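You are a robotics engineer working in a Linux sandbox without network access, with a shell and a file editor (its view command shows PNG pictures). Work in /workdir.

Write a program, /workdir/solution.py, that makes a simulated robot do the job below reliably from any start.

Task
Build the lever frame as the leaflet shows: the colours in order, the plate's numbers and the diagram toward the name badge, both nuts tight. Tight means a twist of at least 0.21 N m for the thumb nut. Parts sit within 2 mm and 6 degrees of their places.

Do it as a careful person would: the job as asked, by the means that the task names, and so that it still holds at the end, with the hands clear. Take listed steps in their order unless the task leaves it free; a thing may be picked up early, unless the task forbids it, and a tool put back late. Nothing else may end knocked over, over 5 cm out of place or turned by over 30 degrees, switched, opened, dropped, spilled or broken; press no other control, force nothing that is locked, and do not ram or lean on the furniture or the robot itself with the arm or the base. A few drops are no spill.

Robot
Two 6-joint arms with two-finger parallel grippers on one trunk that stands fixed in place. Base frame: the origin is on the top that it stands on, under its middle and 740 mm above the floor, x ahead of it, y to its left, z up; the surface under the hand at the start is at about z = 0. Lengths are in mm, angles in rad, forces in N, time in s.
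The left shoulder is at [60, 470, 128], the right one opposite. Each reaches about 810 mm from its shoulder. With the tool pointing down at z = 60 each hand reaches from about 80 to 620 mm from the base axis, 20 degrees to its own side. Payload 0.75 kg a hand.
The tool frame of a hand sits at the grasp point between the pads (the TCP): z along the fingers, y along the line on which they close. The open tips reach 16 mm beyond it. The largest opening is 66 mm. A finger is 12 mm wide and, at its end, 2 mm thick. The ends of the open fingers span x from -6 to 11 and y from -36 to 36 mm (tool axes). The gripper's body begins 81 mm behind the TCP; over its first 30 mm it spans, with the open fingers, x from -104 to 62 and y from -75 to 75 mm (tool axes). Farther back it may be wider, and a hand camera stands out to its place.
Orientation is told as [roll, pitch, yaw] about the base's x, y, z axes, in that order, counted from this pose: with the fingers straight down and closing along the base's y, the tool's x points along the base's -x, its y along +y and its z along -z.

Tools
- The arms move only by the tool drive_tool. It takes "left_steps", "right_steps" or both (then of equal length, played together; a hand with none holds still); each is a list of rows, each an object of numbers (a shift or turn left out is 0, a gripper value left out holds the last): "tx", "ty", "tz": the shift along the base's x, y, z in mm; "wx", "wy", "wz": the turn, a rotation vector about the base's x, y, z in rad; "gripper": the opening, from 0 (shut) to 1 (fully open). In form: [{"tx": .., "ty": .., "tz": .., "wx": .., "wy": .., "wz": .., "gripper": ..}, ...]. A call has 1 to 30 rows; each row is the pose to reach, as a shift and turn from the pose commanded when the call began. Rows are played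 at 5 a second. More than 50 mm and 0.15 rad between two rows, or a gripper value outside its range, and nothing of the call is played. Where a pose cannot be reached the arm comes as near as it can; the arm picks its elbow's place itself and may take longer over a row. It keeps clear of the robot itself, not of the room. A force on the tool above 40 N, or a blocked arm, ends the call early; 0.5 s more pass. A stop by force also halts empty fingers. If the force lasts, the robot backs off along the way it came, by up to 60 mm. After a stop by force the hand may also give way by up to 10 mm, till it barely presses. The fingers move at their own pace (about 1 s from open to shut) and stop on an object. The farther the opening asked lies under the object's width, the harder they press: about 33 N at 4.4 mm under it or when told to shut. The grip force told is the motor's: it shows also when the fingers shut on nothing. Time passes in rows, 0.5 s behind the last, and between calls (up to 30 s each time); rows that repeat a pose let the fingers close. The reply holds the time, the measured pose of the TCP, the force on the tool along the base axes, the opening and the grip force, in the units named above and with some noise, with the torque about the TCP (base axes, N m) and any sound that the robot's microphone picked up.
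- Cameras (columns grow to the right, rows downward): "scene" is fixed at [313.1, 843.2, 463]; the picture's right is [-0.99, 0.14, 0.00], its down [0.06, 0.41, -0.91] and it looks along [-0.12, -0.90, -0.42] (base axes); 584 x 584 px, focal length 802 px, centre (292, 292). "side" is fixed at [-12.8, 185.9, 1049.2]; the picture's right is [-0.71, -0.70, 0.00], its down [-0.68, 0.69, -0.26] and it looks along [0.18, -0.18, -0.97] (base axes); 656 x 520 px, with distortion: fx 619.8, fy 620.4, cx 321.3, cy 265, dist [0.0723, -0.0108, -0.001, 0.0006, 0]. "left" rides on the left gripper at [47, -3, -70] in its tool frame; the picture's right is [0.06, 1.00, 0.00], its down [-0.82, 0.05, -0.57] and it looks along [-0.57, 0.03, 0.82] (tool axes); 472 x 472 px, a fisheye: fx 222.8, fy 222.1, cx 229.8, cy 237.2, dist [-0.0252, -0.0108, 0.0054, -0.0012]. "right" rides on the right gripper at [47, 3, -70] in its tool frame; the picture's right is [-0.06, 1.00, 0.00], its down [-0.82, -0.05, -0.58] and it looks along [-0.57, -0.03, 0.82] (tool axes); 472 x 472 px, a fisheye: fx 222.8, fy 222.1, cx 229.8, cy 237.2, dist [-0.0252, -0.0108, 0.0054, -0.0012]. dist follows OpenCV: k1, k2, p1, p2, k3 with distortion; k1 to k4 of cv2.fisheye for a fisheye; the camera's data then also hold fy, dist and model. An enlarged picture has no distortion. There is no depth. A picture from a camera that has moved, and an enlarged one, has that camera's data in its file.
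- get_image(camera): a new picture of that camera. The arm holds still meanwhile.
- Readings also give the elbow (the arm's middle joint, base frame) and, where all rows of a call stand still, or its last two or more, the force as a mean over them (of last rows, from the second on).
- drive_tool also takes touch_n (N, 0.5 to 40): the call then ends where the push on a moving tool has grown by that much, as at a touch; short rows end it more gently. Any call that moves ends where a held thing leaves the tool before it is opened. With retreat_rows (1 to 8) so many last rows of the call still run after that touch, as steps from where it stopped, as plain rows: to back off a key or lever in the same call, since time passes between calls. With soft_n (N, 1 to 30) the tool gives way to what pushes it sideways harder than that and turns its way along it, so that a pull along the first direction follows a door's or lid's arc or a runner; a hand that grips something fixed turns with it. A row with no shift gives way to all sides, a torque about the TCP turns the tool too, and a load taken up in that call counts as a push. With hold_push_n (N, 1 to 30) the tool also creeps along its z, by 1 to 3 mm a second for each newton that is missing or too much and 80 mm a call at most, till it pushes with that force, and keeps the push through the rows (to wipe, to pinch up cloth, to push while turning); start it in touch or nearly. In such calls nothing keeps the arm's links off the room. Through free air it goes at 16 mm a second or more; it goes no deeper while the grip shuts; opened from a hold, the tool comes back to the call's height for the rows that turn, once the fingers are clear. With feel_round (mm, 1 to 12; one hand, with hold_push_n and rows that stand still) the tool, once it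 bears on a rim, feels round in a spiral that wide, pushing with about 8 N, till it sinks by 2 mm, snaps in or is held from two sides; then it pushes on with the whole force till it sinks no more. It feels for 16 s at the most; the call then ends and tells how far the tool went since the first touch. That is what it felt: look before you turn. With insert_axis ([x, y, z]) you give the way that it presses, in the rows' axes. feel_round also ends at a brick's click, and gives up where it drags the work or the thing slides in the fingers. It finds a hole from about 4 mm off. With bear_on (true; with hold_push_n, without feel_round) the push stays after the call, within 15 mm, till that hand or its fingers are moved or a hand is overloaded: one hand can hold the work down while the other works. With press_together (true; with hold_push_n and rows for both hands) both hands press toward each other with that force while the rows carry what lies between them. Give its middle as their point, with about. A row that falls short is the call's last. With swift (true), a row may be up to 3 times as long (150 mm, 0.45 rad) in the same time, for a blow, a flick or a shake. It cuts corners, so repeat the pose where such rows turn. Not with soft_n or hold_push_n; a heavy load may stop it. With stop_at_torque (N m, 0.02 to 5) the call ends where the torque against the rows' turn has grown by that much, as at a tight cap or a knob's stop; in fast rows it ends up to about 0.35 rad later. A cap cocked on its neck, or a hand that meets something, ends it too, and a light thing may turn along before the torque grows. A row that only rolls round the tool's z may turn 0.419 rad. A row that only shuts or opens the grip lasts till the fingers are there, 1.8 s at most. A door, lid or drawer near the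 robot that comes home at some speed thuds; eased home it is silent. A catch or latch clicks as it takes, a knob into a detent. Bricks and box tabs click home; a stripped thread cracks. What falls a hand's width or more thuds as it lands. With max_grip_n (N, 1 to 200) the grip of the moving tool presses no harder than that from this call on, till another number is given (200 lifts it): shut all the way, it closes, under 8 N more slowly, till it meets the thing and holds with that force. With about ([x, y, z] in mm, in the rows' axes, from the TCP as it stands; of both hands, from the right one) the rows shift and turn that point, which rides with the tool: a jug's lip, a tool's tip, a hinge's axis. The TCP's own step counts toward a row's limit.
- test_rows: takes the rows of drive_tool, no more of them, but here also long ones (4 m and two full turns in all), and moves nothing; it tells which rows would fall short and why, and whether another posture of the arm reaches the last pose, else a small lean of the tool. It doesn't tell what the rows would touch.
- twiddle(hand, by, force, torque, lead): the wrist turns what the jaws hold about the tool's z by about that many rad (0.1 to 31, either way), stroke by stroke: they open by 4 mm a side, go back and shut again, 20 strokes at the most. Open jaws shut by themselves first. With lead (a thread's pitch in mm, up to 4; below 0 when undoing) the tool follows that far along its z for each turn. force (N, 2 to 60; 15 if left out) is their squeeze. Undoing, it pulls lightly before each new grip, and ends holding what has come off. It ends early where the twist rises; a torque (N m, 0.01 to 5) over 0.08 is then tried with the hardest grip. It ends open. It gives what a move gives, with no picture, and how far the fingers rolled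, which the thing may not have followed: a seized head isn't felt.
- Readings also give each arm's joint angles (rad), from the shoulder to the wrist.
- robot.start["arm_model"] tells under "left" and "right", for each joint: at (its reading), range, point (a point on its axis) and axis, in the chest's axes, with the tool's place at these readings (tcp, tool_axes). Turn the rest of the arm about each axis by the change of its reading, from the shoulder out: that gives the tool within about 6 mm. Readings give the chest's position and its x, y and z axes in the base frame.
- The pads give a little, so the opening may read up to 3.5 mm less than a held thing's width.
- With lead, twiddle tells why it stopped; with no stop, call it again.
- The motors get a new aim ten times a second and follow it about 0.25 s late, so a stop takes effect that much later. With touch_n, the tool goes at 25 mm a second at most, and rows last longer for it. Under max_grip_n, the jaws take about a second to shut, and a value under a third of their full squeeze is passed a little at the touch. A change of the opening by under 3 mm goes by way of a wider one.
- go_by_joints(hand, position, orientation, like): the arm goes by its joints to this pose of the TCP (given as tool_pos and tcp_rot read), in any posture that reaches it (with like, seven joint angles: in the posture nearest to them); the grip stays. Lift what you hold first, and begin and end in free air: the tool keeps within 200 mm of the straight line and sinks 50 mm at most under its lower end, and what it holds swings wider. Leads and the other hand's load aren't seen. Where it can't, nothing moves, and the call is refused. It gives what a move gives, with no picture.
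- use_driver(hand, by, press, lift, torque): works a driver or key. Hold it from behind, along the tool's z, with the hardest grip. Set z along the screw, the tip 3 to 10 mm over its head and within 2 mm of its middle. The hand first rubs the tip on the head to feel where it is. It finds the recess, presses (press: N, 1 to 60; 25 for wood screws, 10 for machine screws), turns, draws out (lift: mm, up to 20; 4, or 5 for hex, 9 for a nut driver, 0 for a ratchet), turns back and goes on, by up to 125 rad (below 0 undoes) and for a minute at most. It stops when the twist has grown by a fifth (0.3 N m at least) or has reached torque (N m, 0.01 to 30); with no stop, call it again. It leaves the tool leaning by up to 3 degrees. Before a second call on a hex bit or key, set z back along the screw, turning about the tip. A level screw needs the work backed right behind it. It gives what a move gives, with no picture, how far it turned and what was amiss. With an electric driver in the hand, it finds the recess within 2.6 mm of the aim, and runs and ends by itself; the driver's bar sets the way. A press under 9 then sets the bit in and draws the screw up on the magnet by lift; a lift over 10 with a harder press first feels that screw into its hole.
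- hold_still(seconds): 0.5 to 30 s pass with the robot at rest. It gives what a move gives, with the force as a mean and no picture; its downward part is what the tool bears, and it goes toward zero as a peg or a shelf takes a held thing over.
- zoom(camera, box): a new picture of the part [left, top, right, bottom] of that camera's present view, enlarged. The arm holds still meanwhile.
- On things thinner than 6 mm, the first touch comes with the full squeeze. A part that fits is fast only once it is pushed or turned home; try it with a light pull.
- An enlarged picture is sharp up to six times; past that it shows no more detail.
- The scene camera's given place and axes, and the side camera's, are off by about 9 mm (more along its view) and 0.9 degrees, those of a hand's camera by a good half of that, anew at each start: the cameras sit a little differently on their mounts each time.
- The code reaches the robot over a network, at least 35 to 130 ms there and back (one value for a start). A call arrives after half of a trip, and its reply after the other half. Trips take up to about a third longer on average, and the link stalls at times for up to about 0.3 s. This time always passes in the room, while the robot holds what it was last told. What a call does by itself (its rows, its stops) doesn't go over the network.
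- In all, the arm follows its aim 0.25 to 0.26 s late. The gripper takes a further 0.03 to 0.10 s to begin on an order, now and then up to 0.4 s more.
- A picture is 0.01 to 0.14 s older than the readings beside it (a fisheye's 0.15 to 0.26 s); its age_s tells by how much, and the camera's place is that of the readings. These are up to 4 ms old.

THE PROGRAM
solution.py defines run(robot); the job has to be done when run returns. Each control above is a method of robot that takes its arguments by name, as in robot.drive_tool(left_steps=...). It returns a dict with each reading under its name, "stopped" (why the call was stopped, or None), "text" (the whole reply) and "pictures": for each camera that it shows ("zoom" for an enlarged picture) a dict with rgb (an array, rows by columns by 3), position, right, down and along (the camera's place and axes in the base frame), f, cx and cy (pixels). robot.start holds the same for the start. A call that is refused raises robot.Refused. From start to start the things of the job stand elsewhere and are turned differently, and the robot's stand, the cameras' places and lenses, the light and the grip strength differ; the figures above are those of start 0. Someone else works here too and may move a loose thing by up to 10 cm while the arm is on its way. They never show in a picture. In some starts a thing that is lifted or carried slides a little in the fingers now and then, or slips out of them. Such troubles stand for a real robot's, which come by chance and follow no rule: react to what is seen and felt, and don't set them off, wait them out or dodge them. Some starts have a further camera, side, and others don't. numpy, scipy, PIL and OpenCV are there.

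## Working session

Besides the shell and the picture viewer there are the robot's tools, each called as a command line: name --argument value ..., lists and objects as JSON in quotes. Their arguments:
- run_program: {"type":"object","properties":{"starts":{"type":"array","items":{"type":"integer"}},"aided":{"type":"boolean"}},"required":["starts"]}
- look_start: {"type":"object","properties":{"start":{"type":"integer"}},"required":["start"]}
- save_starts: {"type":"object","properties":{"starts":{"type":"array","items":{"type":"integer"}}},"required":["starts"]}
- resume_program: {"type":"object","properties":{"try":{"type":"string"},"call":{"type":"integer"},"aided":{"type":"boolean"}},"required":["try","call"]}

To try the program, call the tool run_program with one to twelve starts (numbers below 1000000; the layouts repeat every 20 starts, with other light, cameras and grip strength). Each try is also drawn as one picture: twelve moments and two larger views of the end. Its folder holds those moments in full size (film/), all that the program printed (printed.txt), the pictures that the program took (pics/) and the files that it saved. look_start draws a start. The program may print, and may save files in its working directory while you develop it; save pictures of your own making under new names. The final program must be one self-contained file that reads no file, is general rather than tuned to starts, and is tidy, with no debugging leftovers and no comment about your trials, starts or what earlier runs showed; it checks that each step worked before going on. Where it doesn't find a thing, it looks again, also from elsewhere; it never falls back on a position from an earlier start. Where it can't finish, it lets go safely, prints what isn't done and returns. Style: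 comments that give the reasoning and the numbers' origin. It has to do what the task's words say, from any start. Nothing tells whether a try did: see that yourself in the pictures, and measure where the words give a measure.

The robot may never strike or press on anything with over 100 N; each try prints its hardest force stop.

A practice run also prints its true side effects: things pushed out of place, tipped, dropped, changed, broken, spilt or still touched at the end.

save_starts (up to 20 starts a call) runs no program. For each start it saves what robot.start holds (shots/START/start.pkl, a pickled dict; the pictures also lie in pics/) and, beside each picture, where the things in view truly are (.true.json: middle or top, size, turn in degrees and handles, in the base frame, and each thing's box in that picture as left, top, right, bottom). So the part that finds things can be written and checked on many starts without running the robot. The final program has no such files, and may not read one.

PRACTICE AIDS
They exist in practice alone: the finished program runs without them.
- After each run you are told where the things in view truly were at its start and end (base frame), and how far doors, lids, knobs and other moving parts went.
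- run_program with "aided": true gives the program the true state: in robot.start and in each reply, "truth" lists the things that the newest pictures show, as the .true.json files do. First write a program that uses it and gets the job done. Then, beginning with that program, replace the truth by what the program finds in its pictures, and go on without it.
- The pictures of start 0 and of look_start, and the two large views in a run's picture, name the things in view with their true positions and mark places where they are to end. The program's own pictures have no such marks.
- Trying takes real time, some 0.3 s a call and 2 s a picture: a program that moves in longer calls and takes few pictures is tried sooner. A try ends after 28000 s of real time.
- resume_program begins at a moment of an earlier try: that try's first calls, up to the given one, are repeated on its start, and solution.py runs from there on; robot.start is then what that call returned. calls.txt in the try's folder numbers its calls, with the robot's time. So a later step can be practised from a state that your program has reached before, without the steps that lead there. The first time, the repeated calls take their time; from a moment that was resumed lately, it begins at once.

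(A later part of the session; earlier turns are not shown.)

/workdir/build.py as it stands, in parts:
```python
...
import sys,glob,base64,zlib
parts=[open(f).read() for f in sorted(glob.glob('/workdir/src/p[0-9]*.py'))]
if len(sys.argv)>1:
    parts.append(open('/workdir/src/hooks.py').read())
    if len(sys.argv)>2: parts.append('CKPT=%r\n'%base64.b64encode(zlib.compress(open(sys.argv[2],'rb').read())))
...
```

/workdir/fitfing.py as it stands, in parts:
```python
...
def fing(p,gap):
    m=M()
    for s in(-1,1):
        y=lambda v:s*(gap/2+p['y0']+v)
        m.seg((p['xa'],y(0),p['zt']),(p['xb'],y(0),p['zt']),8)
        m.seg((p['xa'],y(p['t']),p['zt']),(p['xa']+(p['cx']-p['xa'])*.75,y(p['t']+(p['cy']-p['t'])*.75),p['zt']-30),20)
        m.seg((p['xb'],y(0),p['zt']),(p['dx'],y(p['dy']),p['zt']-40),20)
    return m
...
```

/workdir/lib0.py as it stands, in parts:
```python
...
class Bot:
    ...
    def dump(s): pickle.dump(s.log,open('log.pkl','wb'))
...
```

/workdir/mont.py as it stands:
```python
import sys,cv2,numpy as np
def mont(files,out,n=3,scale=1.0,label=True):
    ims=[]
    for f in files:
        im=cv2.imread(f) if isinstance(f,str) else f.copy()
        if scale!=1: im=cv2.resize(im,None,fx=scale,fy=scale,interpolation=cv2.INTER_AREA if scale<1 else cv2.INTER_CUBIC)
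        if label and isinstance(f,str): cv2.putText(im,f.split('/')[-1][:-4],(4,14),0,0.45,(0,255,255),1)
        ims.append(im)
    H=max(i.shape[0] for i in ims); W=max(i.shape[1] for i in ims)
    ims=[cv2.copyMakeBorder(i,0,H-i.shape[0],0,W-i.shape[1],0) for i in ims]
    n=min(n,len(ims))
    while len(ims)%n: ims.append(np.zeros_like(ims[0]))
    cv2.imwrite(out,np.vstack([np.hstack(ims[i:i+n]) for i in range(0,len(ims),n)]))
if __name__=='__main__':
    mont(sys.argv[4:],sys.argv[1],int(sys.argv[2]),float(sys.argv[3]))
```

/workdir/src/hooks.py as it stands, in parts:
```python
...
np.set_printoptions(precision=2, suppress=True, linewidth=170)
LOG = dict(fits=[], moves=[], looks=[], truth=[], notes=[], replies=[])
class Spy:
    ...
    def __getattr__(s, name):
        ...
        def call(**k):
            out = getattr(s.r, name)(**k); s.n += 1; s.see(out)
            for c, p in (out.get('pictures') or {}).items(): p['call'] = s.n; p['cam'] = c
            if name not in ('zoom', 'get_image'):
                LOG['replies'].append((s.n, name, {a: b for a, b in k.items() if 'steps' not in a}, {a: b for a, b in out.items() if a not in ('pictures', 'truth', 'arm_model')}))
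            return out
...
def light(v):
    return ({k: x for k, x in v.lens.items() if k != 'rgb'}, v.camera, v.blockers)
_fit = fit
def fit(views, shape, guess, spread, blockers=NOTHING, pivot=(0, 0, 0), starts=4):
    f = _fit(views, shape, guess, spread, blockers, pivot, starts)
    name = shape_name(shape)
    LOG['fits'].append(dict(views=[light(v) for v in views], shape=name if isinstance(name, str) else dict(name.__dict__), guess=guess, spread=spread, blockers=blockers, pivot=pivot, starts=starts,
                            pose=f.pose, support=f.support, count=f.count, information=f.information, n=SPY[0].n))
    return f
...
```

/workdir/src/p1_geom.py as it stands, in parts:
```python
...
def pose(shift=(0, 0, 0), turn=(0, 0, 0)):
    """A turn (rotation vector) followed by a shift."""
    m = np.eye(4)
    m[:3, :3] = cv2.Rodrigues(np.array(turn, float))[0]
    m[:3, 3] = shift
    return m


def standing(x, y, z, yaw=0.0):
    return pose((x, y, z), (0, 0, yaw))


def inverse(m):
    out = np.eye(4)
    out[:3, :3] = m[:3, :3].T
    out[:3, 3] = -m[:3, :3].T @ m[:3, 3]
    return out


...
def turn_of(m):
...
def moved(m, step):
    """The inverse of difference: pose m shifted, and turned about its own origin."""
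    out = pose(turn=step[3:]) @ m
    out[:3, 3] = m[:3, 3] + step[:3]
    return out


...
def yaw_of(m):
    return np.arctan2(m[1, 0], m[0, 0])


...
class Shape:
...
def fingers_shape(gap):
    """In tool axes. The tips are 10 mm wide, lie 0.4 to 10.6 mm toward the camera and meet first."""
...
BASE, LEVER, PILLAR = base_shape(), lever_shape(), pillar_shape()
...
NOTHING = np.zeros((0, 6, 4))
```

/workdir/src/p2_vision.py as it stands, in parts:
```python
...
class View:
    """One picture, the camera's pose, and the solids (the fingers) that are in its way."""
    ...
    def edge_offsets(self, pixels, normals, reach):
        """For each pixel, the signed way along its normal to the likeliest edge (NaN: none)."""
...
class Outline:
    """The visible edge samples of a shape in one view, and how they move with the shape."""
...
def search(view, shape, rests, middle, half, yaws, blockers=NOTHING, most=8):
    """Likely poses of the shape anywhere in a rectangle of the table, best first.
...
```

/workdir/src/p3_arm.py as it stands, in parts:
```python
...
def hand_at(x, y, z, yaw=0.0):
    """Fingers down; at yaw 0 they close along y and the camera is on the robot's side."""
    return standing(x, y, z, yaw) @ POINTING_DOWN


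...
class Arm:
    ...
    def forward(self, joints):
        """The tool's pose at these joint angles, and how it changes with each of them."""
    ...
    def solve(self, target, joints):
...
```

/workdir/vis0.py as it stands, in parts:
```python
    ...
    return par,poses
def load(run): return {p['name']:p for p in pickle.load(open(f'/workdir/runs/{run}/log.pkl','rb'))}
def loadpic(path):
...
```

run_program --starts '[0,1,3,5]' --aided true

```text
start 0: the program ran to its end; ended at 85 s after 68 calls; force stops 0; side effects: none; picture: runs/008_start0/film.png
truly, at the start (base frame, mm): lever frame base middle [268.0, 33.0, 36.0], turned -85.0 degrees; yellow signal lever middle [305.0, 340.0, 67.0], turned -68.0 degrees; red signal lever middle [204.0, 360.0, 67.0], turned -68.0 degrees; blue signal lever middle [326.0, 289.0, 67.0], turned -68.0 degrees; black signal lever middle [225.0, 308.0, 67.0], turned -68.0 degrees; brown signal lever middle [284.0, 392.0, 67.0], turned -68.0 degrees; white signal lever middle [246.0, 256.0, 67.0], turned -68.0 degrees; slotted plate middle [285.0, -285.0, 21.0], turned -90.0 degrees; spacer pillar middle [205.0, -170.0, 23.0], turned -90.0 degrees; spacer pillar middle [205.0, -220.0, 23.0], turned -90.0 degrees; track diagram middle [375.0, -285.0, 60.0], turned -90.0 degrees; thumb nut middle [208.0, -325.0, 13.0], turned 90.0 degrees; thumb nut middle [208.0, -390.0, 13.0], turned 90.0 degrees; lever frame leaflet middle [500.0, 50.0, 133.0], turned -90.0 degrees; fittings board middle [290.0, -285.0, 10.0], turned -90.0 degrees; lever board middle [265.0, 324.0, 7.0], turned -68.0 degrees
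truly, at the end (base frame, mm): lever frame base middle [268.0, 33.0, 36.0], turned -85.0 degrees; yellow signal lever middle [305.0, 340.0, 67.0], turned -68.0 degrees; red signal lever middle [204.0, 360.0, 67.0], turned -68.0 degrees; blue signal lever middle [326.0, 289.0, 67.0], turned -68.0 degrees; black signal lever middle [225.0, 308.0, 67.0], turned -68.0 degrees; brown signal lever middle [284.0, 392.0, 67.0], turned -68.0 degrees; white signal lever middle [246.0, 256.0, 67.0], turned -68.0 degrees; slotted plate middle [285.0, -285.0, 21.0], turned -90.0 degrees; spacer pillar middle [205.0, -170.0, 23.0], turned -90.0 degrees; spacer pillar middle [205.0, -220.0, 23.0], turned -90.0 degrees; track diagram middle [375.0, -285.0, 60.0], turned -90.0 degrees; thumb nut middle [208.0, -325.0, 13.0], turned 90.0 degrees; thumb nut middle [208.0, -390.0, 13.0], turned 90.0 degrees; fittings board middle [290.0, -285.0, 10.0], turned -90.0 degrees; lever board middle [265.0, 324.0, 7.0], turned -68.0 degrees; lever frame leaflet middle [500.0, 50.0, 133.0], turned -90.0 degrees
calls 68 time 84.6 real 103

start 1: the program ran to its end; ended at 82 s after 68 calls; force stops 0; side effects: none; picture: runs/008_start1/film.png
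truly, at the start (base frame, mm): lever frame base middle [297.0, 56.0, 36.0], turned -77.0 degrees; yellow signal lever middle [307.0, 337.0, 67.0], turned -83.0 degrees; red signal lever middle [215.0, 383.0, 67.0], turned -83.0 degrees; blue signal lever middle [314.0, 281.0, 67.0], turned -83.0 degrees; black signal lever middle [222.0, 327.0, 67.0], turned -83.0 degrees; brown signal lever middle [300.0, 393.0, 67.0], turned -83.0 degrees; white signal lever middle [228.0, 271.0, 67.0], turned -83.0 degrees; slotted plate middle [285.0, -285.0, 21.0], turned -90.0 degrees; spacer pillar middle [205.0, -170.0, 23.0], turned -90.0 degrees; spacer pillar middle [205.0, -220.0, 23.0], turned -90.0 degrees; track diagram middle [375.0, -285.0, 60.0], turned -90.0 degrees; thumb nut middle [208.0, -325.0, 13.0], turned 90.0 degrees; thumb nut middle [208.0, -390.0, 13.0], turned 90.0 degrees; fittings board middle [290.0, -285.0, 10.0], turned -90.0 degrees; lever frame leaflet middle [500.0, 50.0, 133.0], turned -90.0 degrees; lever board middle [264.0, 332.0, 7.0], turned -83.0 degrees
truly, at the end (base frame, mm): lever frame base middle [297.0, 56.0, 36.0], turned -77.0 degrees; yellow signal lever middle [307.0, 337.0, 67.0], turned -83.0 degrees; red signal lever middle [215.0, 383.0, 67.0], turned -83.0 degrees; blue signal lever middle [314.0, 281.0, 67.0], turned -83.0 degrees; black signal lever middle [222.0, 327.0, 67.0], turned -83.0 degrees; brown signal lever middle [300.0, 393.0, 67.0], turned -83.0 degrees; white signal lever middle [228.0, 271.0, 67.0], turned -83.0 degrees; slotted plate middle [285.0, -285.0, 21.0], turned -90.0 degrees; spacer pillar middle [205.0, -170.0, 23.0], turned -90.0 degrees; spacer pillar middle [205.0, -220.0, 23.0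], turned -90.0 degrees; track diagram middle [375.0, -285.0, 60.0], turned -90.0 degrees; thumb nut middle [208.0, -325.0, 13.0], turned 90.0 degrees; thumb nut middle [208.0, -390.0, 13.0], turned 90.0 degrees; fittings board middle [290.0, -285.0, 10.0], turned -90.0 degrees; lever board middle [264.0, 332.0, 7.0], turned -83.0 degrees; lever frame leaflet middle [500.0, 50.0, 133.0], turned -90.0 degrees
calls 68 time 81.7 real 98

start 3: the program ran to its end; ended at 81 s after 68 calls; force stops 0; side effects: none; picture: runs/008_start3/film.png
truly, at the start (base frame, mm): lever frame base middle [271.0, 60.0, 36.0], turned -98.0 degrees; yellow signal lever middle [324.0, 330.0, 67.0], turned -91.0 degrees; red signal lever middle [240.0, 388.0, 67.0], turned -91.0 degrees; blue signal lever middle [323.0, 274.0, 67.0], turned -91.0 degrees; black signal lever middle [238.0, 332.0, 67.0], turned -91.0 degrees; brown signal lever middle [326.0, 386.0, 67.0], turned -91.0 degrees; white signal lever middle [237.0, 276.0, 67.0], turned -91.0 degrees; slotted plate middle [281.0, -290.0, 21.0], turned -90.0 degrees; spacer pillar middle [202.0, -174.0, 23.0], turned -90.0 degrees; spacer pillar middle [201.0, -224.0, 23.0], turned -90.0 degrees; track diagram middle [371.0, -290.0, 60.0], turned -90.0 degrees; thumb nut middle [204.0, -329.0, 13.0], turned 90.0 degrees; thumb nut middle [204.0, -394.0, 13.0], turned 90.0 degrees; lever frame leaflet middle [497.0, 45.0, 133.0], turned -90.0 degrees; fittings board middle [286.0, -290.0, 10.0], turned -90.0 degrees; lever board middle [281.0, 331.0, 7.0], turned -91.0 degrees
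truly, at the end (base frame, mm): lever frame base middle [271.0, 60.0, 36.0], turned -98.0 degrees; yellow signal lever middle [324.0, 330.0, 67.0], turned -91.0 degrees; red signal lever middle [240.0, 388.0, 67.0], turned -91.0 degrees; blue signal lever middle [323.0, 274.0, 67.0], turned -91.0 degrees; black signal lever middle [238.0, 332.0, 67.0], turned -91.0 degrees; brown signal lever middle [326.0, 386.0, 67.0], turned -91.0 degrees; white signal lever middle [237.0, 276.0, 67.0], turned -91.0 degrees; slotted plate middle [281.0, -290.0, 21.0], turned -90.0 degrees; spacer pillar middle [202.0, -174.0, 23.0], turned -90.0 degrees; spacer pillar middle [201.0, -224.0, 23.0], turned -90.0 degrees; track diagram middle [371.0, -290.0, 60.0], turned -90.0 degrees; thumb nut middle [204.0, -329.0, 13.0], turned 90.0 degrees; thumb nut middle [204.0, -394.0, 13.0], turned 90.0 degrees; fittings board middle [286.0, -290.0, 10.0], turned -90.0 degrees; lever board middle [281.0, 331.0, 7.0], turned -91.0 degrees; lever frame leaflet middle [497.0, 45.0, 133.0], turned -90.0 degrees
calls 68 time 81.2 real 98

start 5: the program ran to its end; ended at 88 s after 68 calls; force stops 0; side effects: none; picture: runs/008_start5/film.png
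truly, at the start (base frame, mm): lever frame base middle [293.0, 49.0, 36.0], turned -97.0 degrees; yellow signal lever middle [307.0, 328.0, 67.0], turned -84.0 degrees; red signal lever middle [216.0, 375.0, 67.0], turned -84.0 degrees; blue signal lever middle [313.0, 272.0, 67.0], turned -84.0 degrees; black signal lever middle [221.0, 320.0, 67.0], turned -84.0 degrees; brown signal lever middle [302.0, 384.0, 67.0], turned -84.0 degrees; white signal lever middle [227.0, 264.0, 67.0], turned -84.0 degrees; slotted plate middle [287.0, -285.0, 21.0], turned -89.0 degrees; spacer pillar middle [205.0, -172.0, 23.0], turned -89.0 degrees; spacer pillar middle [206.0, -222.0, 23.0], turned -89.0 degrees; track diagram middle [377.0, -284.0, 60.0], turned -89.0 degrees; thumb nut middle [211.0, -327.0, 13.0], turned 91.0 degrees; thumb nut middle [212.0, -392.0, 13.0], turned 91.0 degrees; lever frame leaflet middle [496.0, 54.0, 133.0], turned -89.0 degrees; fittings board middle [292.0, -285.0, 10.0], turned -89.0 degrees; lever board middle [264.0, 324.0, 7.0], turned -84.0 degrees
truly, at the end (base frame, mm): lever frame base middle [293.0, 49.0, 36.0], turned -97.0 degrees; yellow signal lever middle [307.0, 328.0, 67.0], turned -84.0 degrees; red signal lever middle [216.0, 375.0, 67.0], turned -84.0 degrees; blue signal lever middle [313.0, 272.0, 67.0], turned -84.0 degrees; black signal lever middle [221.0, 320.0, 67.0], turned -84.0 degrees; brown signal lever middle [302.0, 384.0, 67.0], turned -84.0 degrees; white signal lever middle [227.0, 264.0, 67.0], turned -84.0 degrees; slotted plate middle [287.0, -285.0, 21.0], turned -89.0 degrees; spacer pillar middle [205.0, -172.0, 23.0], turned -89.0 degrees; spacer pillar middle [206.0, -222.0, 23.0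], turned -89.0 degrees; track diagram middle [377.0, -284.0, 60.0], turned -89.0 degrees; thumb nut middle [211.0, -327.0, 13.0], turned 91.0 degrees; thumb nut middle [212.0, -392.0, 13.0], turned 91.0 degrees; lever board middle [264.0, 324.0, 7.0], turned -84.0 degrees; fittings board middle [292.0, -285.0, 10.0], turned -89.0 degrees; lever frame leaflet middle [496.0, 54.0, 133.0], turned -89.0 degrees
calls 68 time 87.4 real 104
```

```bash
cd /workdir; ls runs | tail -4; ls runs/008_start0/pics | head -20; head -12 runs/008_start0/calls.txt
```

```text
008_start0
008_start1
008_start3
008_start5
000_left.json
000_left.png
000_right.json
000_right.png
000_scene.json
000_scene.png
000_side.json
000_side.png
002_left.json
002_left.png
004_right.json
004_right.png
008_left.json
008_left.png
011_zoom.json
011_zoom.png
014_zoom.json
014_zoom.png
018_zoom.json
018_zoom.png
1 1.1 s hold_still
2 1.2 s get_image
3 2.3 s hold_still
4 2.4 s get_image
5 4.4 s drive_tool
6 6.7 s drive_tool
7 6.8 s get_image
8 7.8 s drive_tool
9 8.9 s hold_still
10 9.0 s zoom
11 10.4 s drive_tool
12 11.5 s hold_still
```

```bash
cd /workdir && cat > dev.py <<'E'
import sys,pickle,json,time,glob,os
import numpy as np, cv2
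for f in sorted(glob.glob('/workdir/src/p[0-9]*.py')): exec(open(f).read())
from mont import mont
np.set_printoptions(precision=2,suppress=True,linewidth=170)
def xyzw(m): return np.r_[m[:3,3],np.degrees(turn_of(m))]
def overlay(view,items,scale=1,im=None):
    if im is None: im=cv2.resize(view.lens['rgb'][:,:,::-1],None,fx=scale,fy=scale,interpolation=cv2.INTER_CUBIC)
    for shape,place,bl in items:
        o=Outline(view,shape,place,bl)
        if not len(o.pixels): continue
        d=view.edge_offsets(o.pixels,o.normals,2)
        for u,n,e,w in zip(o.pixels,o.normals,d,o.weights):
            if w<0.05: continue
            p=(u+0.5)*scale-0.5; t=np.array([-n[1],n[0]])*1.2*scale**.5
            cv2.line(im,tuple(np.round((p-t)*16).astype(int)),tuple(np.round((p+t)*16).astype(int)),(0,255,0) if abs(e)<0.7 else (0,0,255),1,cv2.LINE_AA,4)
    return im
def truth(s):
    th={}
    for c in ['scene','side','left','right']:
        p=f'/workdir/shots/{s%20}/pics/000_{c}.true.json'
        if os.path.exists(p):
            for t in json.load(open(p))['things']: th[t['name']]=t
    return th
class Run:
    def __init__(s,name):
        s.dir=glob.glob(f'/workdir/runs/{name}')[0]; s.log=pickle.load(open(s.dir+'/log.pkl','rb')); s.__dict__.update(s.log); s.start=int(s.dir.split('start')[-1])
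        s.files=sorted(glob.glob(s.dir+'/pics/*.png'))
    def rgb(s,lens): return cv2.imread(f"{s.dir}/pics/{lens['call']:03d}_{lens['cam']}.png")[:,:,::-1].copy()
    def view(s,v): return View(dict(v[0],rgb=s.rgb(v[0])),v[1],v[2])
    def shape(s,f):
        if isinstance(f['shape'],str): return globals()[f['shape']]
        x=Shape(1); x.__dict__.update(f['shape']); return x
    def show(s,n,scale=1):
        "all fits made on the picture of call n"
        im=None
        for f in s.fits:
            for v in f['views']:
                if v[0]['call']==n: im=overlay(s.view(v),[(s.shape(f),f['pose'],f['blockers'])],scale,im)
        if im is None: im=cv2.resize(cv2.imread(glob.glob(f'{s.dir}/pics/{n:03d}_*.png')[0]),None,fx=scale,fy=scale)
        cv2.putText(im,str(n),(4,16),0,0.55,(0,255,255),2); return im
    def true(s,n=None):
        "newest truth of each thing up to call n"
        out={}
        for k,tr in s.truth:
            if n is not None and k>n: break
            for t in tr: out[t['name']]=t
        return out
def mkarm(fr):
    a=object.__new__(Arm); a.__dict__.update(fr[3]); return a
E
cat > t2.py <<'E'
from dev import *
import dev
from scipy.optimize import least_squares
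def collect(r):
    arms={a.side:a for a in map(mkarm,pickle.load(open(r.dir+'/arms.pkl','rb')))}
    tb=truth(r.start)['lever frame base']; B=standing(*tb['centre'][:2],0,np.radians(tb['yaw'])); obs=[]; fing=[]
    for side in arms:
        L=[l for l in r.looks if l['side']==side]; X=arms[side].told_mount
        for l in L[:4]:
            v=r.view(l['view']); v=View(v.lens,X); F=fingers_shape(l['gap']); F.solids=NOTHING
            f=fit([v],F,np.eye(4),[5,4,7,.008,.008,.008],pivot=X[:3,3]); fing.append((side,l['gap'],f,v,F))
        M=inverse(fing[-3][2].pose)@X
        for l in L[4:16]:
            v=r.view(l['view']); v=View(v.lens,l['tool']@M,v.blockers)
            if v.lens['cam']!='zoom':
                c=search(v,BASE,[standing(0,0,z) for z in(-12,12)],B[:2,3],(50,50),yaw_of(B)+np.radians(np.arange(-10,11,5)),most=4)
                f=max([fit([v],BASE,p,[6,6,12,.06,.06,.03],starts=2) for p in c],key=lambda f:f.count)
            else: f=fit([v],BASE,f.pose,[1,1,2,.01,.01,.005],starts=1)
            obs.append((side,l['joints'],inverse(v.camera)@f.pose,f.information,f.support,v.lens['cam']))
    return arms,B,obs,fing
if __name__=='__main__':
  for pm in (0,0.5):
    dev.PIXEL_MIDDLE=pm; out={}
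    for s in (0,1,3,5):
        r=Run(f'008_start{s}'); arms,B,obs,fing=collect(r)
        out[s]=({k:a.__dict__ for k,a in arms.items()},B,obs,[(a,g,f.pose,f.information,f.support) for a,g,f,_,_ in fing])
        d=np.array([xyzw(inverse(a[2])@b[2]) for a,b in zip(obs[::2],obs[1::2])])
        print(pm,s,'support',np.round([o[4] for o in obs[1::2]],2),'zoom-plain',d.mean(0),d.std(0))
        if s==0 and pm==0: mont([overlay(v,[(F,f.pose,NOTHING)]) for _,_,f,v,F in fing],'v/a.png',4)
    pickle.dump(out,open(f'obs{pm}.pkl','wb'))
E
time python3 t2.py; python3 - <<'E'
import sys; sys.path.insert(0,'/workdir')
from dev import *
ims=[]
for s in (0,1,3,5):
    r=Run(f'008_start{s}'); l=[l for l in r.looks if l['side']=='left'][-1]; ims.append(r.rgb(l['view'][0])[::-1,::-1,::-1].copy())
mont(ims,'v/b.png',4)
r=Run('008_start0')
for m in r.moves: print(m['side'][0],m['off'][:3],np.degrees(m['off'][3:]),m['heading'].astype(int),(m['aim']-m['joints'])*1e3)
E
```

```text
[ WARN:0@0.843] global loadsave.cpp:275 findDecoder imread_('/workdir/runs/008_start0/pics/007_left.png'): can't open/read file: check file path/integrity
Traceback (most recent call last):
  File "/workdir/t2.py", line 25, in <module>
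    r=Run(f'008_start{s}'); arms,B,obs,fing=collect(r)
                                            ~~~~~~~^^^
  File "/workdir/t2.py", line 10, in collect
    v=r.view(l['view']); v=View(v.lens,X); F=fingers_shape(l['gap']); F.solids=NOTHING
  File "/workdir/dev.py", line 30, in view
    def view(s,v): return View(dict(v[0],rgb=s.rgb(v[0])),v[1],v[2])
                                             ~~~~~^^^^^^
  File "/workdir/dev.py", line 29, in rgb
    def rgb(s,lens): return cv2.imread(f"{s.dir}/pics/{lens['call']:03d}_{lens['cam']}.png")[:,:,::-1].copy()
                            ~~~~~~~~~~~~~~~~~~~~~~~~~~~~~~~~~~~~~~~~~~~~~~~~~~~~~~~~~~~~~~~~^^^^^^^^^^
TypeError: 'NoneType' object is not subscriptable

real	0m1.270s
user	0m1.016s
sys	0m0.169s
[ WARN:0@0.057] global loadsave.cpp:275 findDecoder imread_('/workdir/runs/008_start0/pics/037_left.png'): can't open/read file: check file path/integrity
Traceback (most recent call last):
  File "<stdin>", line 5, in <module>
  File "/workdir/dev.py", line 29, in rgb
    def rgb(s,lens): return cv2.imread(f"{s.dir}/pics/{lens['call']:03d}_{lens['cam']}.png")[:,:,::-1].copy()
                            ~~~~~~~~~~~~~~~~~~~~~~~~~~~~~~~~~~~~~~~~~~~~~~~~~~~~~~~~~~~~~~~~^^^^^^^^^^
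TypeError: 'NoneType' object is not subscriptable
```

View /workdir/v/a.png

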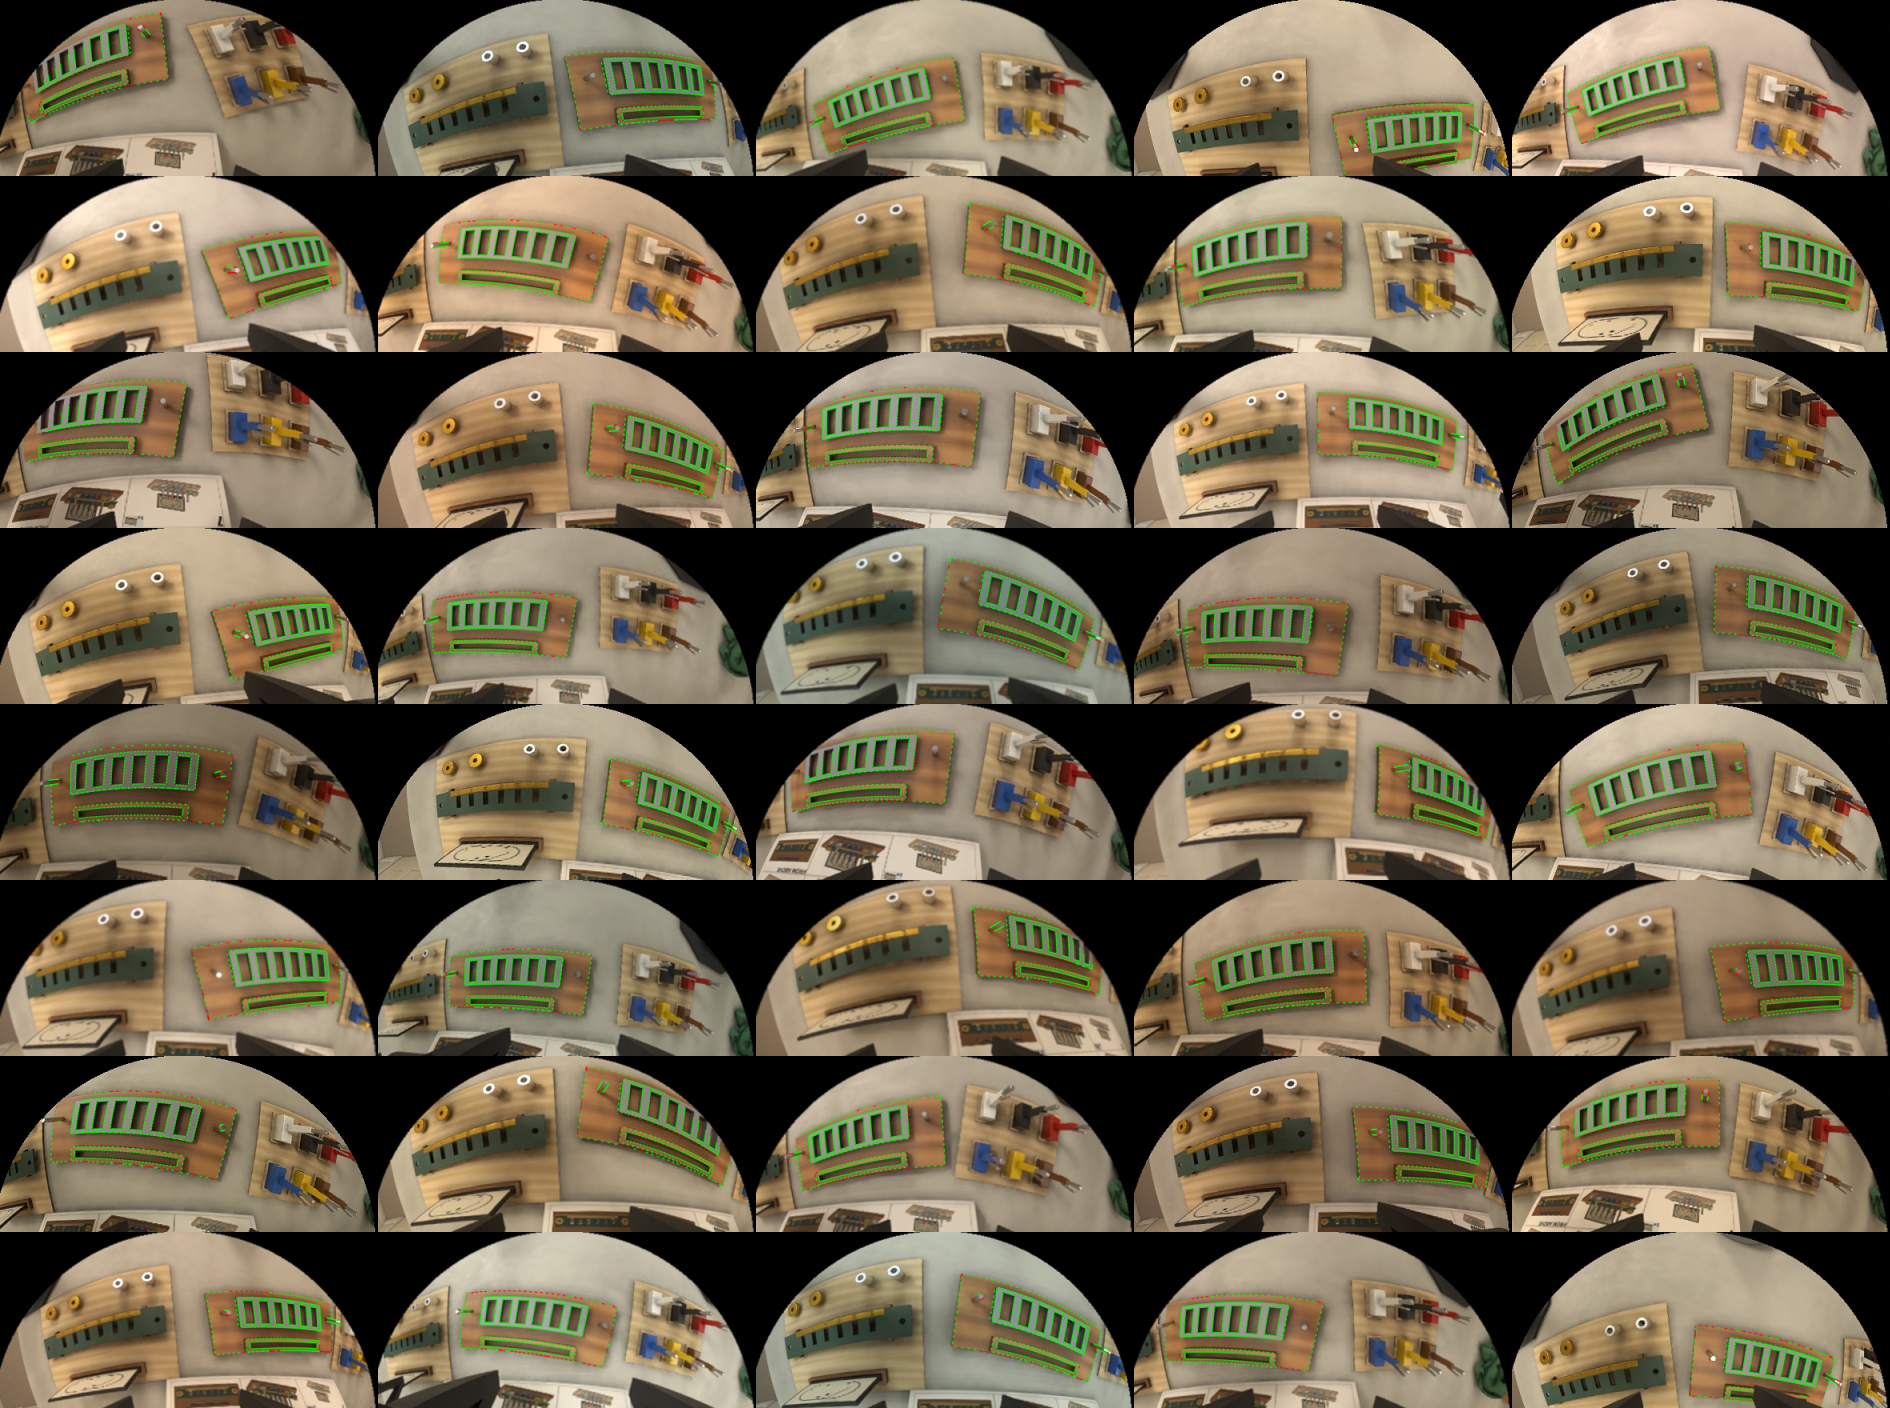

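```bash
cd /workdir && ls runs/008_start0/pics/*.png | wc -l && python3 - <<'E'
import re
s=open('dev.py').read()
s=s.replace("""        s.files=sorted(glob.glob(s.dir+'/pics/*.png'))
    def rgb(s,lens): return cv2.imread(f"{s.dir}/pics/{lens['call']:03d}_{lens['cam']}.png")[:,:,::-1].copy()""",
"""        files=sorted(glob.glob(s.dir+'/pics/*.png'),key=lambda f:int(os.path.basename(f).split('_')[0]))
        calls=s.log.get('pics') or [int(l.split()[0]) for l in open(s.dir+'/calls.txt') if l.split()[-1] in('zoom','get_image')]
        s.file=dict(zip(calls[::-1],files[::-1]))
    def rgb(s,lens): return cv2.imread(s.file[lens['call']])[:,:,::-1].copy()""")
s=s.replace("cv2.imread(glob.glob(f'{s.dir}/pics/{n:03d}_*.png')[0])","cv2.imread(s.file[n])")
open('dev.py','w').write(s)
s=open('src/hooks.py').read()
s=s.replace("replies=[])","replies=[], pics=[])").replace("p['cam'] = c\n","p['cam'] = c; LOG['pics'].append(s.n)\n")
open('src/hooks.py','w').write(s)
E
time python3 t2.py; python3 - <<'E'
import sys; sys.path.insert(0,'/workdir')
from dev import *
ims=[]
for s in (0,1,3,5):
    r=Run(f'008_start{s}'); l=[l for l in r.looks if l['side']=='left'][-1]; ims.append(r.rgb(l['view'][0])[::-1,::-1,::-1].copy())
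mont(ims,'v/b.png',4)
r=Run('008_start0')
for m in r.moves: print(m['side'][0],m['off'][:3],np.degrees(m['off'][3:]),m['heading'].astype(int),(m['aim']-m['joints'])*1e3)
E
```

```text
39
0 0 support [0.96 0.98 0.94 0.94 0.96 0.96 0.97 0.97 0.96 0.93 0.98 0.98] zoom-plain [-0.05  0.05  0.16 -0.01  0.01  0.02] [0.24 0.16 0.13 0.06 0.05 0.02]
0 1 support [0.96 0.95 0.95 0.91 0.93 0.96 0.95 0.94 0.96 0.97 0.96 0.97] zoom-plain [-0.1   0.05  0.22  0.03  0.01  0.02] [0.18 0.16 0.23 0.06 0.08 0.03]
0 3 support [0.98 0.97 0.98 0.95 0.97 0.98 0.94 0.97 0.92 0.93 0.97 0.96] zoom-plain [-0.15 -0.02  0.11 -0.04  0.02  0.03] [0.2  0.26 0.1  0.11 0.07 0.02]
0 5 support [0.98 0.98 0.97 0.96 0.97 0.98 0.97 0.97 0.97 0.97 0.98 0.99] zoom-plain [-0.14  0.04  0.16  0.01  0.01  0.02] [0.19 0.21 0.1  0.07 0.05 0.02]
0.5 0 support [0.96 0.98 0.95 0.94 0.96 0.96 0.97 0.97 0.96 0.93 0.97 0.98] zoom-plain [-0.    0.03  0.46 -0.   -0.06  0.01] [0.25 0.28 0.29 0.11 0.09 0.06]
0.5 1 support [0.96 0.95 0.95 0.91 0.93 0.96 0.94 0.94 0.96 0.97 0.97 0.97] zoom-plain [-0.09  0.08  0.46  0.02 -0.04  0.02] [0.18 0.27 0.31 0.05 0.11 0.06]
0.5 3 support [0.98 0.97 0.98 0.94 0.97 0.98 0.94 0.97 0.92 0.93 0.97 0.96] zoom-plain [-0.11 -0.04  0.38 -0.03 -0.05  0.02] [0.16 0.29 0.3  0.12 0.07 0.06]
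0.5 5 support [0.98 0.98 0.97 0.96 0.97 0.99 0.97 0.97 0.97 0.97 0.98 0.99] zoom-plain [-0.09  0.01  0.46  0.01 -0.06  0.01] [0.19 0.3  0.28 0.12 0.08 0.05]
l [-0.8 -2.   1.6] [-0.17 -0.29  0.11] [ 1 -1  1  0  1  1] [ -6.32 -11.69   9.22   1.16   6.2   -6.81]
r [-1.9  0.1  5.6] [ 0.4  -0.29  0.12] [-1 -1  1  1  1 -1] [-6.32 -3.15 15.33  1.13 -5.78 -5.84]
l [ 0.3  4.9 -4.1] [ 0.86  0.4  -0.12] [ 1  1 -1 -1  1  1] [ -0.08  15.57 -16.24   1.69   4.21   1.37]
l [ 0.6 -2.5 -5.4] [-0.11 -0.11  0.11] [ 1  1 -1  1 -1  1] [ -1.68   5.09 -16.86   8.55   6.01  -2.34]
l [ 2.  -0.7  5.2] [-0.52  1.49  0.1 ] [-1 -1  1  1 -1 -1] [  8.96 -24.94  16.82 -19.26 -18.78  10.24]
l [-1.3  3.2 -2.6] [ 1.66 -1.91 -0.08] [ 1  1 -1 -1  1  1] [ -5.     1.46  -3.12  16.15 -12.98  -3.39]
l [-0.3 -0.4  1.5] [-2.13  0.58  0.39] [-1  1  1  1 -1 -1] [  1.94  18.89 -14.68  -7.76   5.     2.75]
l [ 0.7  0.8 -1. ] [1.45 1.15 0.03] [ 1  1 -1 -1  1 -1] [ 12.07  -6.81  14.86 -21.84 -28.12   7.05]
l [-0.7 -1.5 -0.6] [-0.51 -1.77 -1.2 ] [ 1  1 -1 -1  1  1] [ -1.1    3.48 -11.93   8.69   1.64   5.71]
l [0.6 0.6 9.4] [-1.72 -0.64  0.39] [-1 -1  1  1  1 -1] [ 9.15 -4.54 13.94 -0.54 -4.14  5.87]
r [ 3.6 -1.4 -8.9] [-0.91  0.52 -0.4 ] [ 1  1 -1 -1  1  1] [ 6.76  6.17 -1.19 -2.97 -0.84  3.29]
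r [-5.2 -0.4 -3.3] [-0.4   0.23  0.29] [ 1  1 -1  1  1  1] [ -1.8    9.33 -17.69   2.54   4.46  -0.21]
r [3.1 1.6 2.8] [ 0.4   1.09 -0.1 ] [-1 -1  1  1 -1 -1] [  6.41 -26.05  16.28 -17.96 -25.03   7.68]
r [-0.6 -1.5 -1.9] [-1.01 -2.15  0.21] [ 1  1 -1 -1  1  1] [-6.69  2.62 -4.71 17.37 -8.87 -1.69]
r [0.1 0.4 1.5] [ 1.78  0.73 -0.69] [-1  1  1  1 -1 -1] [ -0.12  15.9  -10.58  -4.56   1.73  -2.56]
r [ 0.9 -0.  -1.5] [-1.79  1.15  0.08] [ 1  1 -1 -1  1 -1] [  8.91 -23.73  43.33 -16.94 -47.12   2.15]
r [ 0.  -5.2  2.3] [ 1.27 -3.03  0.26] [-1 -1  1 -1  1 -1] [ 4.49 -2.36 20.82  1.75 -7.73  7.05]
real	1m9.709s
user	1m53.044s
sys	0m0.810s
```

```bash
cd /workdir && cat > t3.py <<'E'
from dev import *
for s in (0,1,3,5):
  r=Run(f'008_start{s}'); arms={a.side:a for a in map(mkarm,pickle.load(open(r.dir+'/arms.pkl','rb')))}
  for side,a in arms.items():
    E=inverse(a.aim)@hand_at(*a.aim[:3,3]); A=[];b=[]
    for m in r.moves:
        if m['side']!=side: continue
        aim=a.forward(m['aim'])[0]@E; lag=a.solve(aim,m['joints'])-m['joints']; J=a.forward(m['joints'])[1]
        if s==0: print('   ',m['heading'].astype(int),lag*1e3)
        A.append(np.c_[np.diag(m['heading']),np.linalg.inv(J)[:,:3]]); b.append(lag)
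    A=np.vstack(A); b=np.concatenate(b); x=np.linalg.lstsq(A,b,rcond=None)[0]
    print(s,side,np.round(xyzw(E)[3:],2),'fric',x[:6]*1e3,'off',x[6:],'res',(b-A@x).reshape(-1,6).std(0)*1e3,(b-A@x).reshape(-1,6).mean(0)*1e3)
E
python3 t3.py
cat > t4.py <<'E'
from dev import *
from scipy.optimize import least_squares
D=pickle.load(open('obs0.pkl','rb'))
for s,(ad,B,obs,fing) in D.items():
    arms={}
    for k,d in ad.items(): a=object.__new__(Arm); a.__dict__.update(d); arms[k]=a
    obs=obs[1::2]
    def unpack(x): return standing(B[0,3]+x[0],B[1,3]+x[1],0,yaw_of(B)+x[2]*.01),{k:(x[3+12*i:9+12*i]*.01,moved(arms[k].told_mount,x[9+12*i:15+12*i]*[1,1,1,.01,.01,.01])) for i,k in enumerate(arms)}
    def res(x,show=False):
        TB,P=unpack(x); out=[]
        for side,q,Q,I,_,_ in obs:
            cam=arms[side].forward(q+P[side][0])[0]@P[side][1]; e=inverse(Q)@inverse(cam)@TB; e=np.r_[e[:3,3],turn_of(e)]
            L=np.linalg.cholesky(np.linalg.inv(np.linalg.inv(I)+np.diag(np.r_[[.25]*3,[.0012]*3]**2)))
            out.append(L.T@e)
            if show: print('   ',side[0],e[:3],np.degrees(e[3:]))
        return np.r_[np.concatenate(out),x[3:]/np.tile([5]*6+[5,5,7,.7,.7,.7],2)]
    R=least_squares(res,np.zeros(27)); x=R.x; sd=np.sqrt(np.diag(np.linalg.inv(R.jac.T@R.jac))); TB,P=unpack(x)
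    print(s,'cost',round(R.cost,1),'base',x[:3])
    if s==0: res(x,True); print('sd',sd[:15])
    for i,k in enumerate(arms):
        print(' ',k,'dq',np.degrees(P[k][0]),'mount',x[9+12*i:15+12*i])
        print('      fingers in tool:',' '.join(str(np.round((P[k][1]@inverse(arms[k].told_mount)@f[2]@pose((5,0,16)))[:3,3]-[5,0,16],2)) for f in fing if f[0]==k))
E
python3 t4.py
```

```text
    [ 1 -1  1  0  1  1] [ -7.02 -22.91  18.65   2.04  -8.97  -2.45]
    [ 1  1 -1 -1  1  1] [  1.06   4.07  -0.93  -0.6  -16.41   7.65]
    [ 1  1 -1  1 -1  1] [  0.38  -7.4    4.24   3.34 -18.8    5.53]
    [-1 -1  1  1 -1 -1] [  1.36 -27.82  21.33  -2.13 -24.72   3.3 ]
    [ 1  1 -1 -1  1  1] [  2.23  -2.58   3.2    0.08 -20.82  10.73]
    [-1  1  1  1 -1 -1] [ -1.63   9.39   0.08   0.69 -15.21   1.42]
    [ 1  1 -1 -1  1 -1] [  5.45  -4.57  11.04  -5.13 -24.07   5.9 ]
    [ 1  1 -1 -1  1  1] [  2.72  -5.73   5.31  -2.89 -16.73  19.8 ]
    [-1 -1  1  1  1 -1] [  8.36 -15.73  23.5    0.46 -19.43  10.16]
0 left [ 0.69 -0.69 -0.29] fric [-1.53  7.75  7.63  1.22 -2.02  0.97] off [-1.96  0.78 -3.22] res [3.93 6.37 6.33 2.07 4.33 4.42] [-1.15 -6.   -6.58 -0.35 -5.79  3.12]
    [-1 -1  1  1  1 -1] [ -9.41 -14.24  24.66   5.02 -20.78  -5.87]
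    [ 1  1 -1 -1  1  1] [  6.83  -5.89  15.56  -3.11 -22.74   6.44]
    [ 1  1 -1  1  1  1] [ -0.73  -4.91   6.85  -0.22 -22.83   4.18]
    [-1 -1  1  1 -1 -1] [ -1.18 -27.46  18.61  -0.12 -27.98  -1.11]
    [ 1  1 -1 -1  1  1] [ -0.11  -3.42   4.9    2.15 -20.51   9.33]
    [-1  1  1  1 -1 -1] [ -4.52   6.78   4.03   6.07 -17.6   -7.08]
    [ 1  1 -1 -1  1 -1] [  2.65 -18.37  33.97  -0.54 -38.01   0.32]
    [-1 -1  1 -1  1 -1] [  1.33 -13.55  30.24   5.68 -22.8    6.7 ]
0 right [-0.8  -0.57  0.18] fric [ 2.43  5.34  5.37  0.79 -3.42  3.19] off [-1.36 -1.19 -4.72] res [3.62 6.57 7.89 3.08 4.85 4.01] [-1.72 -6.15 -5.93  1.84 -4.49  1.34]
1 left [ 0.69 -0.57 -0.18] fric [1.18 3.84 6.83 1.11 0.68 1.79] off [-0.99  0.21 -3.57] res [1.87 5.52 6.13 2.54 4.15 3.09] [-1.86 -5.79 -5.78 -1.59 -4.91  3.3 ]
1 right [-0.8  -0.46  0.18] fric [ 1.4   7.87 10.48  1.28  0.79  3.48] off [-1.58 -1.07 -4.02] res [2.18 7.52 5.93 1.84 5.18 2.61] [-1.36 -5.19 -6.28 -3.03 -6.11  3.62]
3 left [ 0.69 -0.51 -0.29] fric [ 1.42  3.71  6.28  1.72 -0.28  1.54] off [-1.19  0.73 -4.24] res [2.38 4.17 3.82 3.09 3.19 3.2 ] [-2.29 -5.77 -5.6  -0.34 -5.13  3.04]
3 right [-0.69 -0.46  0.29] fric [ 2.84  5.27  8.43  2.02 -2.83  0.97] off [-0.66 -1.06 -3.74] res [2.47 3.61 4.69 2.71 3.25 2.99] [-1.91 -6.15 -5.46 -0.42 -5.26  2.96]
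5 left [ 0.57 -0.69 -0.18] fric [2.14 7.26 9.72 2.31 0.67 1.71] off [-1.    0.67 -3.51] res [2.51 5.13 2.78 2.8  5.16 2.2 ] [-1.96 -5.82 -5.99 -0.16 -5.84  3.34]
5 right [-0.69 -0.51  0.29] fric [ 1.98  8.3  12.91  1.63  0.53 -0.17] off [-0.42 -0.99 -3.44] res [2.81 6.02 6.44 3.75 6.95 2.95] [-1.08 -6.69 -5.5   0.49 -5.55  2.99]
0 cost 24.2 base [1.52 2.2  0.19]
    l [-0.44  0.36  0.78] [-0.11  0.17 -0.03]
    l [ 0.1  -0.18 -0.26] [-0.11 -0.13 -0.04]
    l [-0.15  0.1   0.22] [ 0.32  0.07 -0.05]
    l [ 0.11 -0.35 -0.29] [-0.47 -0.06 -0.03]
    l [-0.04  0.11  0.14] [-0.04 -0.06  0.03]
    l [-0.15  0.09  0.45] [ 0.74 -0.   -0.07]
    r [-0.32  0.12  0.33] [ 0.15 -0.03  0.03]
    r [0.06 0.21 0.1 ] [ 0.27 -0.05 -0.04]
    r [ 0.26  0.34 -0.04] [ 0.3  -0.05 -0.02]
    r [ 0.03 -0.24 -0.17] [0.07 0.08 0.05]
    r [-0.07  0.45 -0.08] [ 0.44  0.12 -0.03]
    r [ 0.15 -0.36  0.17] [0.41 0.16 0.04]
sd [1.06 0.66 0.23 0.22 0.35 0.47 0.16 0.37 0.75 0.45 0.55 1.3  0.18 0.2  0.69]
  left dq [ 1.   -0.31  0.24 -2.39 -0.81 -2.35] mount [ 3.82  4.18 -3.84  0.83  1.11  0.04]
      fingers in tool: [-2.31  0.06 -0.1 ] [-2.51  0.25  0.02] [-3.17  0.26  1.6 ] [-4.19  0.24  3.91]
  right dq [-1.82 -0.02 -0.14  4.15  1.17  1.74] mount [-3.4  -0.19  8.5  -0.9  -0.15  0.06]
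      fingers in tool: [-0.77  0.53  0.58] [-0.94  0.63  0.6 ] [-0.85  0.69  0.54] [-1.34  0.74  1.42]
1 cost 11.9 base [-3.44 -2.45 -0.55]
  left dq [-0.98 -0.3   0.26  2.88  1.11 -1.54] mount [-7.1   4.71  9.58  0.7  -0.01  0.01]
      fingers in tool: [-1.45 -0.83 -1.95] [-1.58 -0.64 -1.78] [-1.58 -0.61 -1.47] [-3.65 -0.69  3.73]
  right dq [-0.11 -0.37  0.44 -0.5   1.39 -2.05] mount [ 2.04  0.69 -3.47 -0.4   0.39 -0.07]
      fingers in tool: [-2.47  0.39  0.01] [-2.68  0.56  0.17] [-3.16  0.58  1.24] [-2.81  0.67  0.48]
3 cost 18.2 base [8.86 0.14 0.54]
  left dq [ 0.4   0.44 -0.53 -1.31 -2.43  2.06] mount [-1.76 -0.23  0.28 -0.13 -0.03 -0.07]
      fingers in tool: [-1.65 -0.17 -0.23] [-1.79  0.02 -0.14] [-1.88  0.05  0.16] [-2.21  0.07  0.78]
  right dq [ 0.1   0.49 -0.57 -0.36 -2.23  1.44] mount [-4.01 -3.68  0.83  0.03 -0.26  0.08]
      fingers in tool: [-2.05 -0.55  0.38] [-2.19 -0.41  0.46] [-2.55 -0.34  1.5 ] [-2.75 -0.27  2.07]
5 cost 17.9 base [ 1.55  0.09 -0.33]
  left dq [ 1.29 -0.06 -0.23 -2.94 -0.87 -0.01] mount [-0.68  2.78  8.34 -0.62  0.04 -0.02]
      fingers in tool: [-2.53 -0.12  0.81] [-2.7   0.05  0.93] [-3.54  0.11  2.85] [-2.79  0.09  1.31]
  right dq [-0.4  -0.24 -0.29  0.9   0.02  0.65] mount [ 1.    0.9  -6.   -0.34 -0.03  0.01]
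      fingers in tool: [-1.47 -0.06  1.11] [-1.66  0.1   1.16] [-2.    0.14  2.06] [-2.15  0.19  2.2 ]
```

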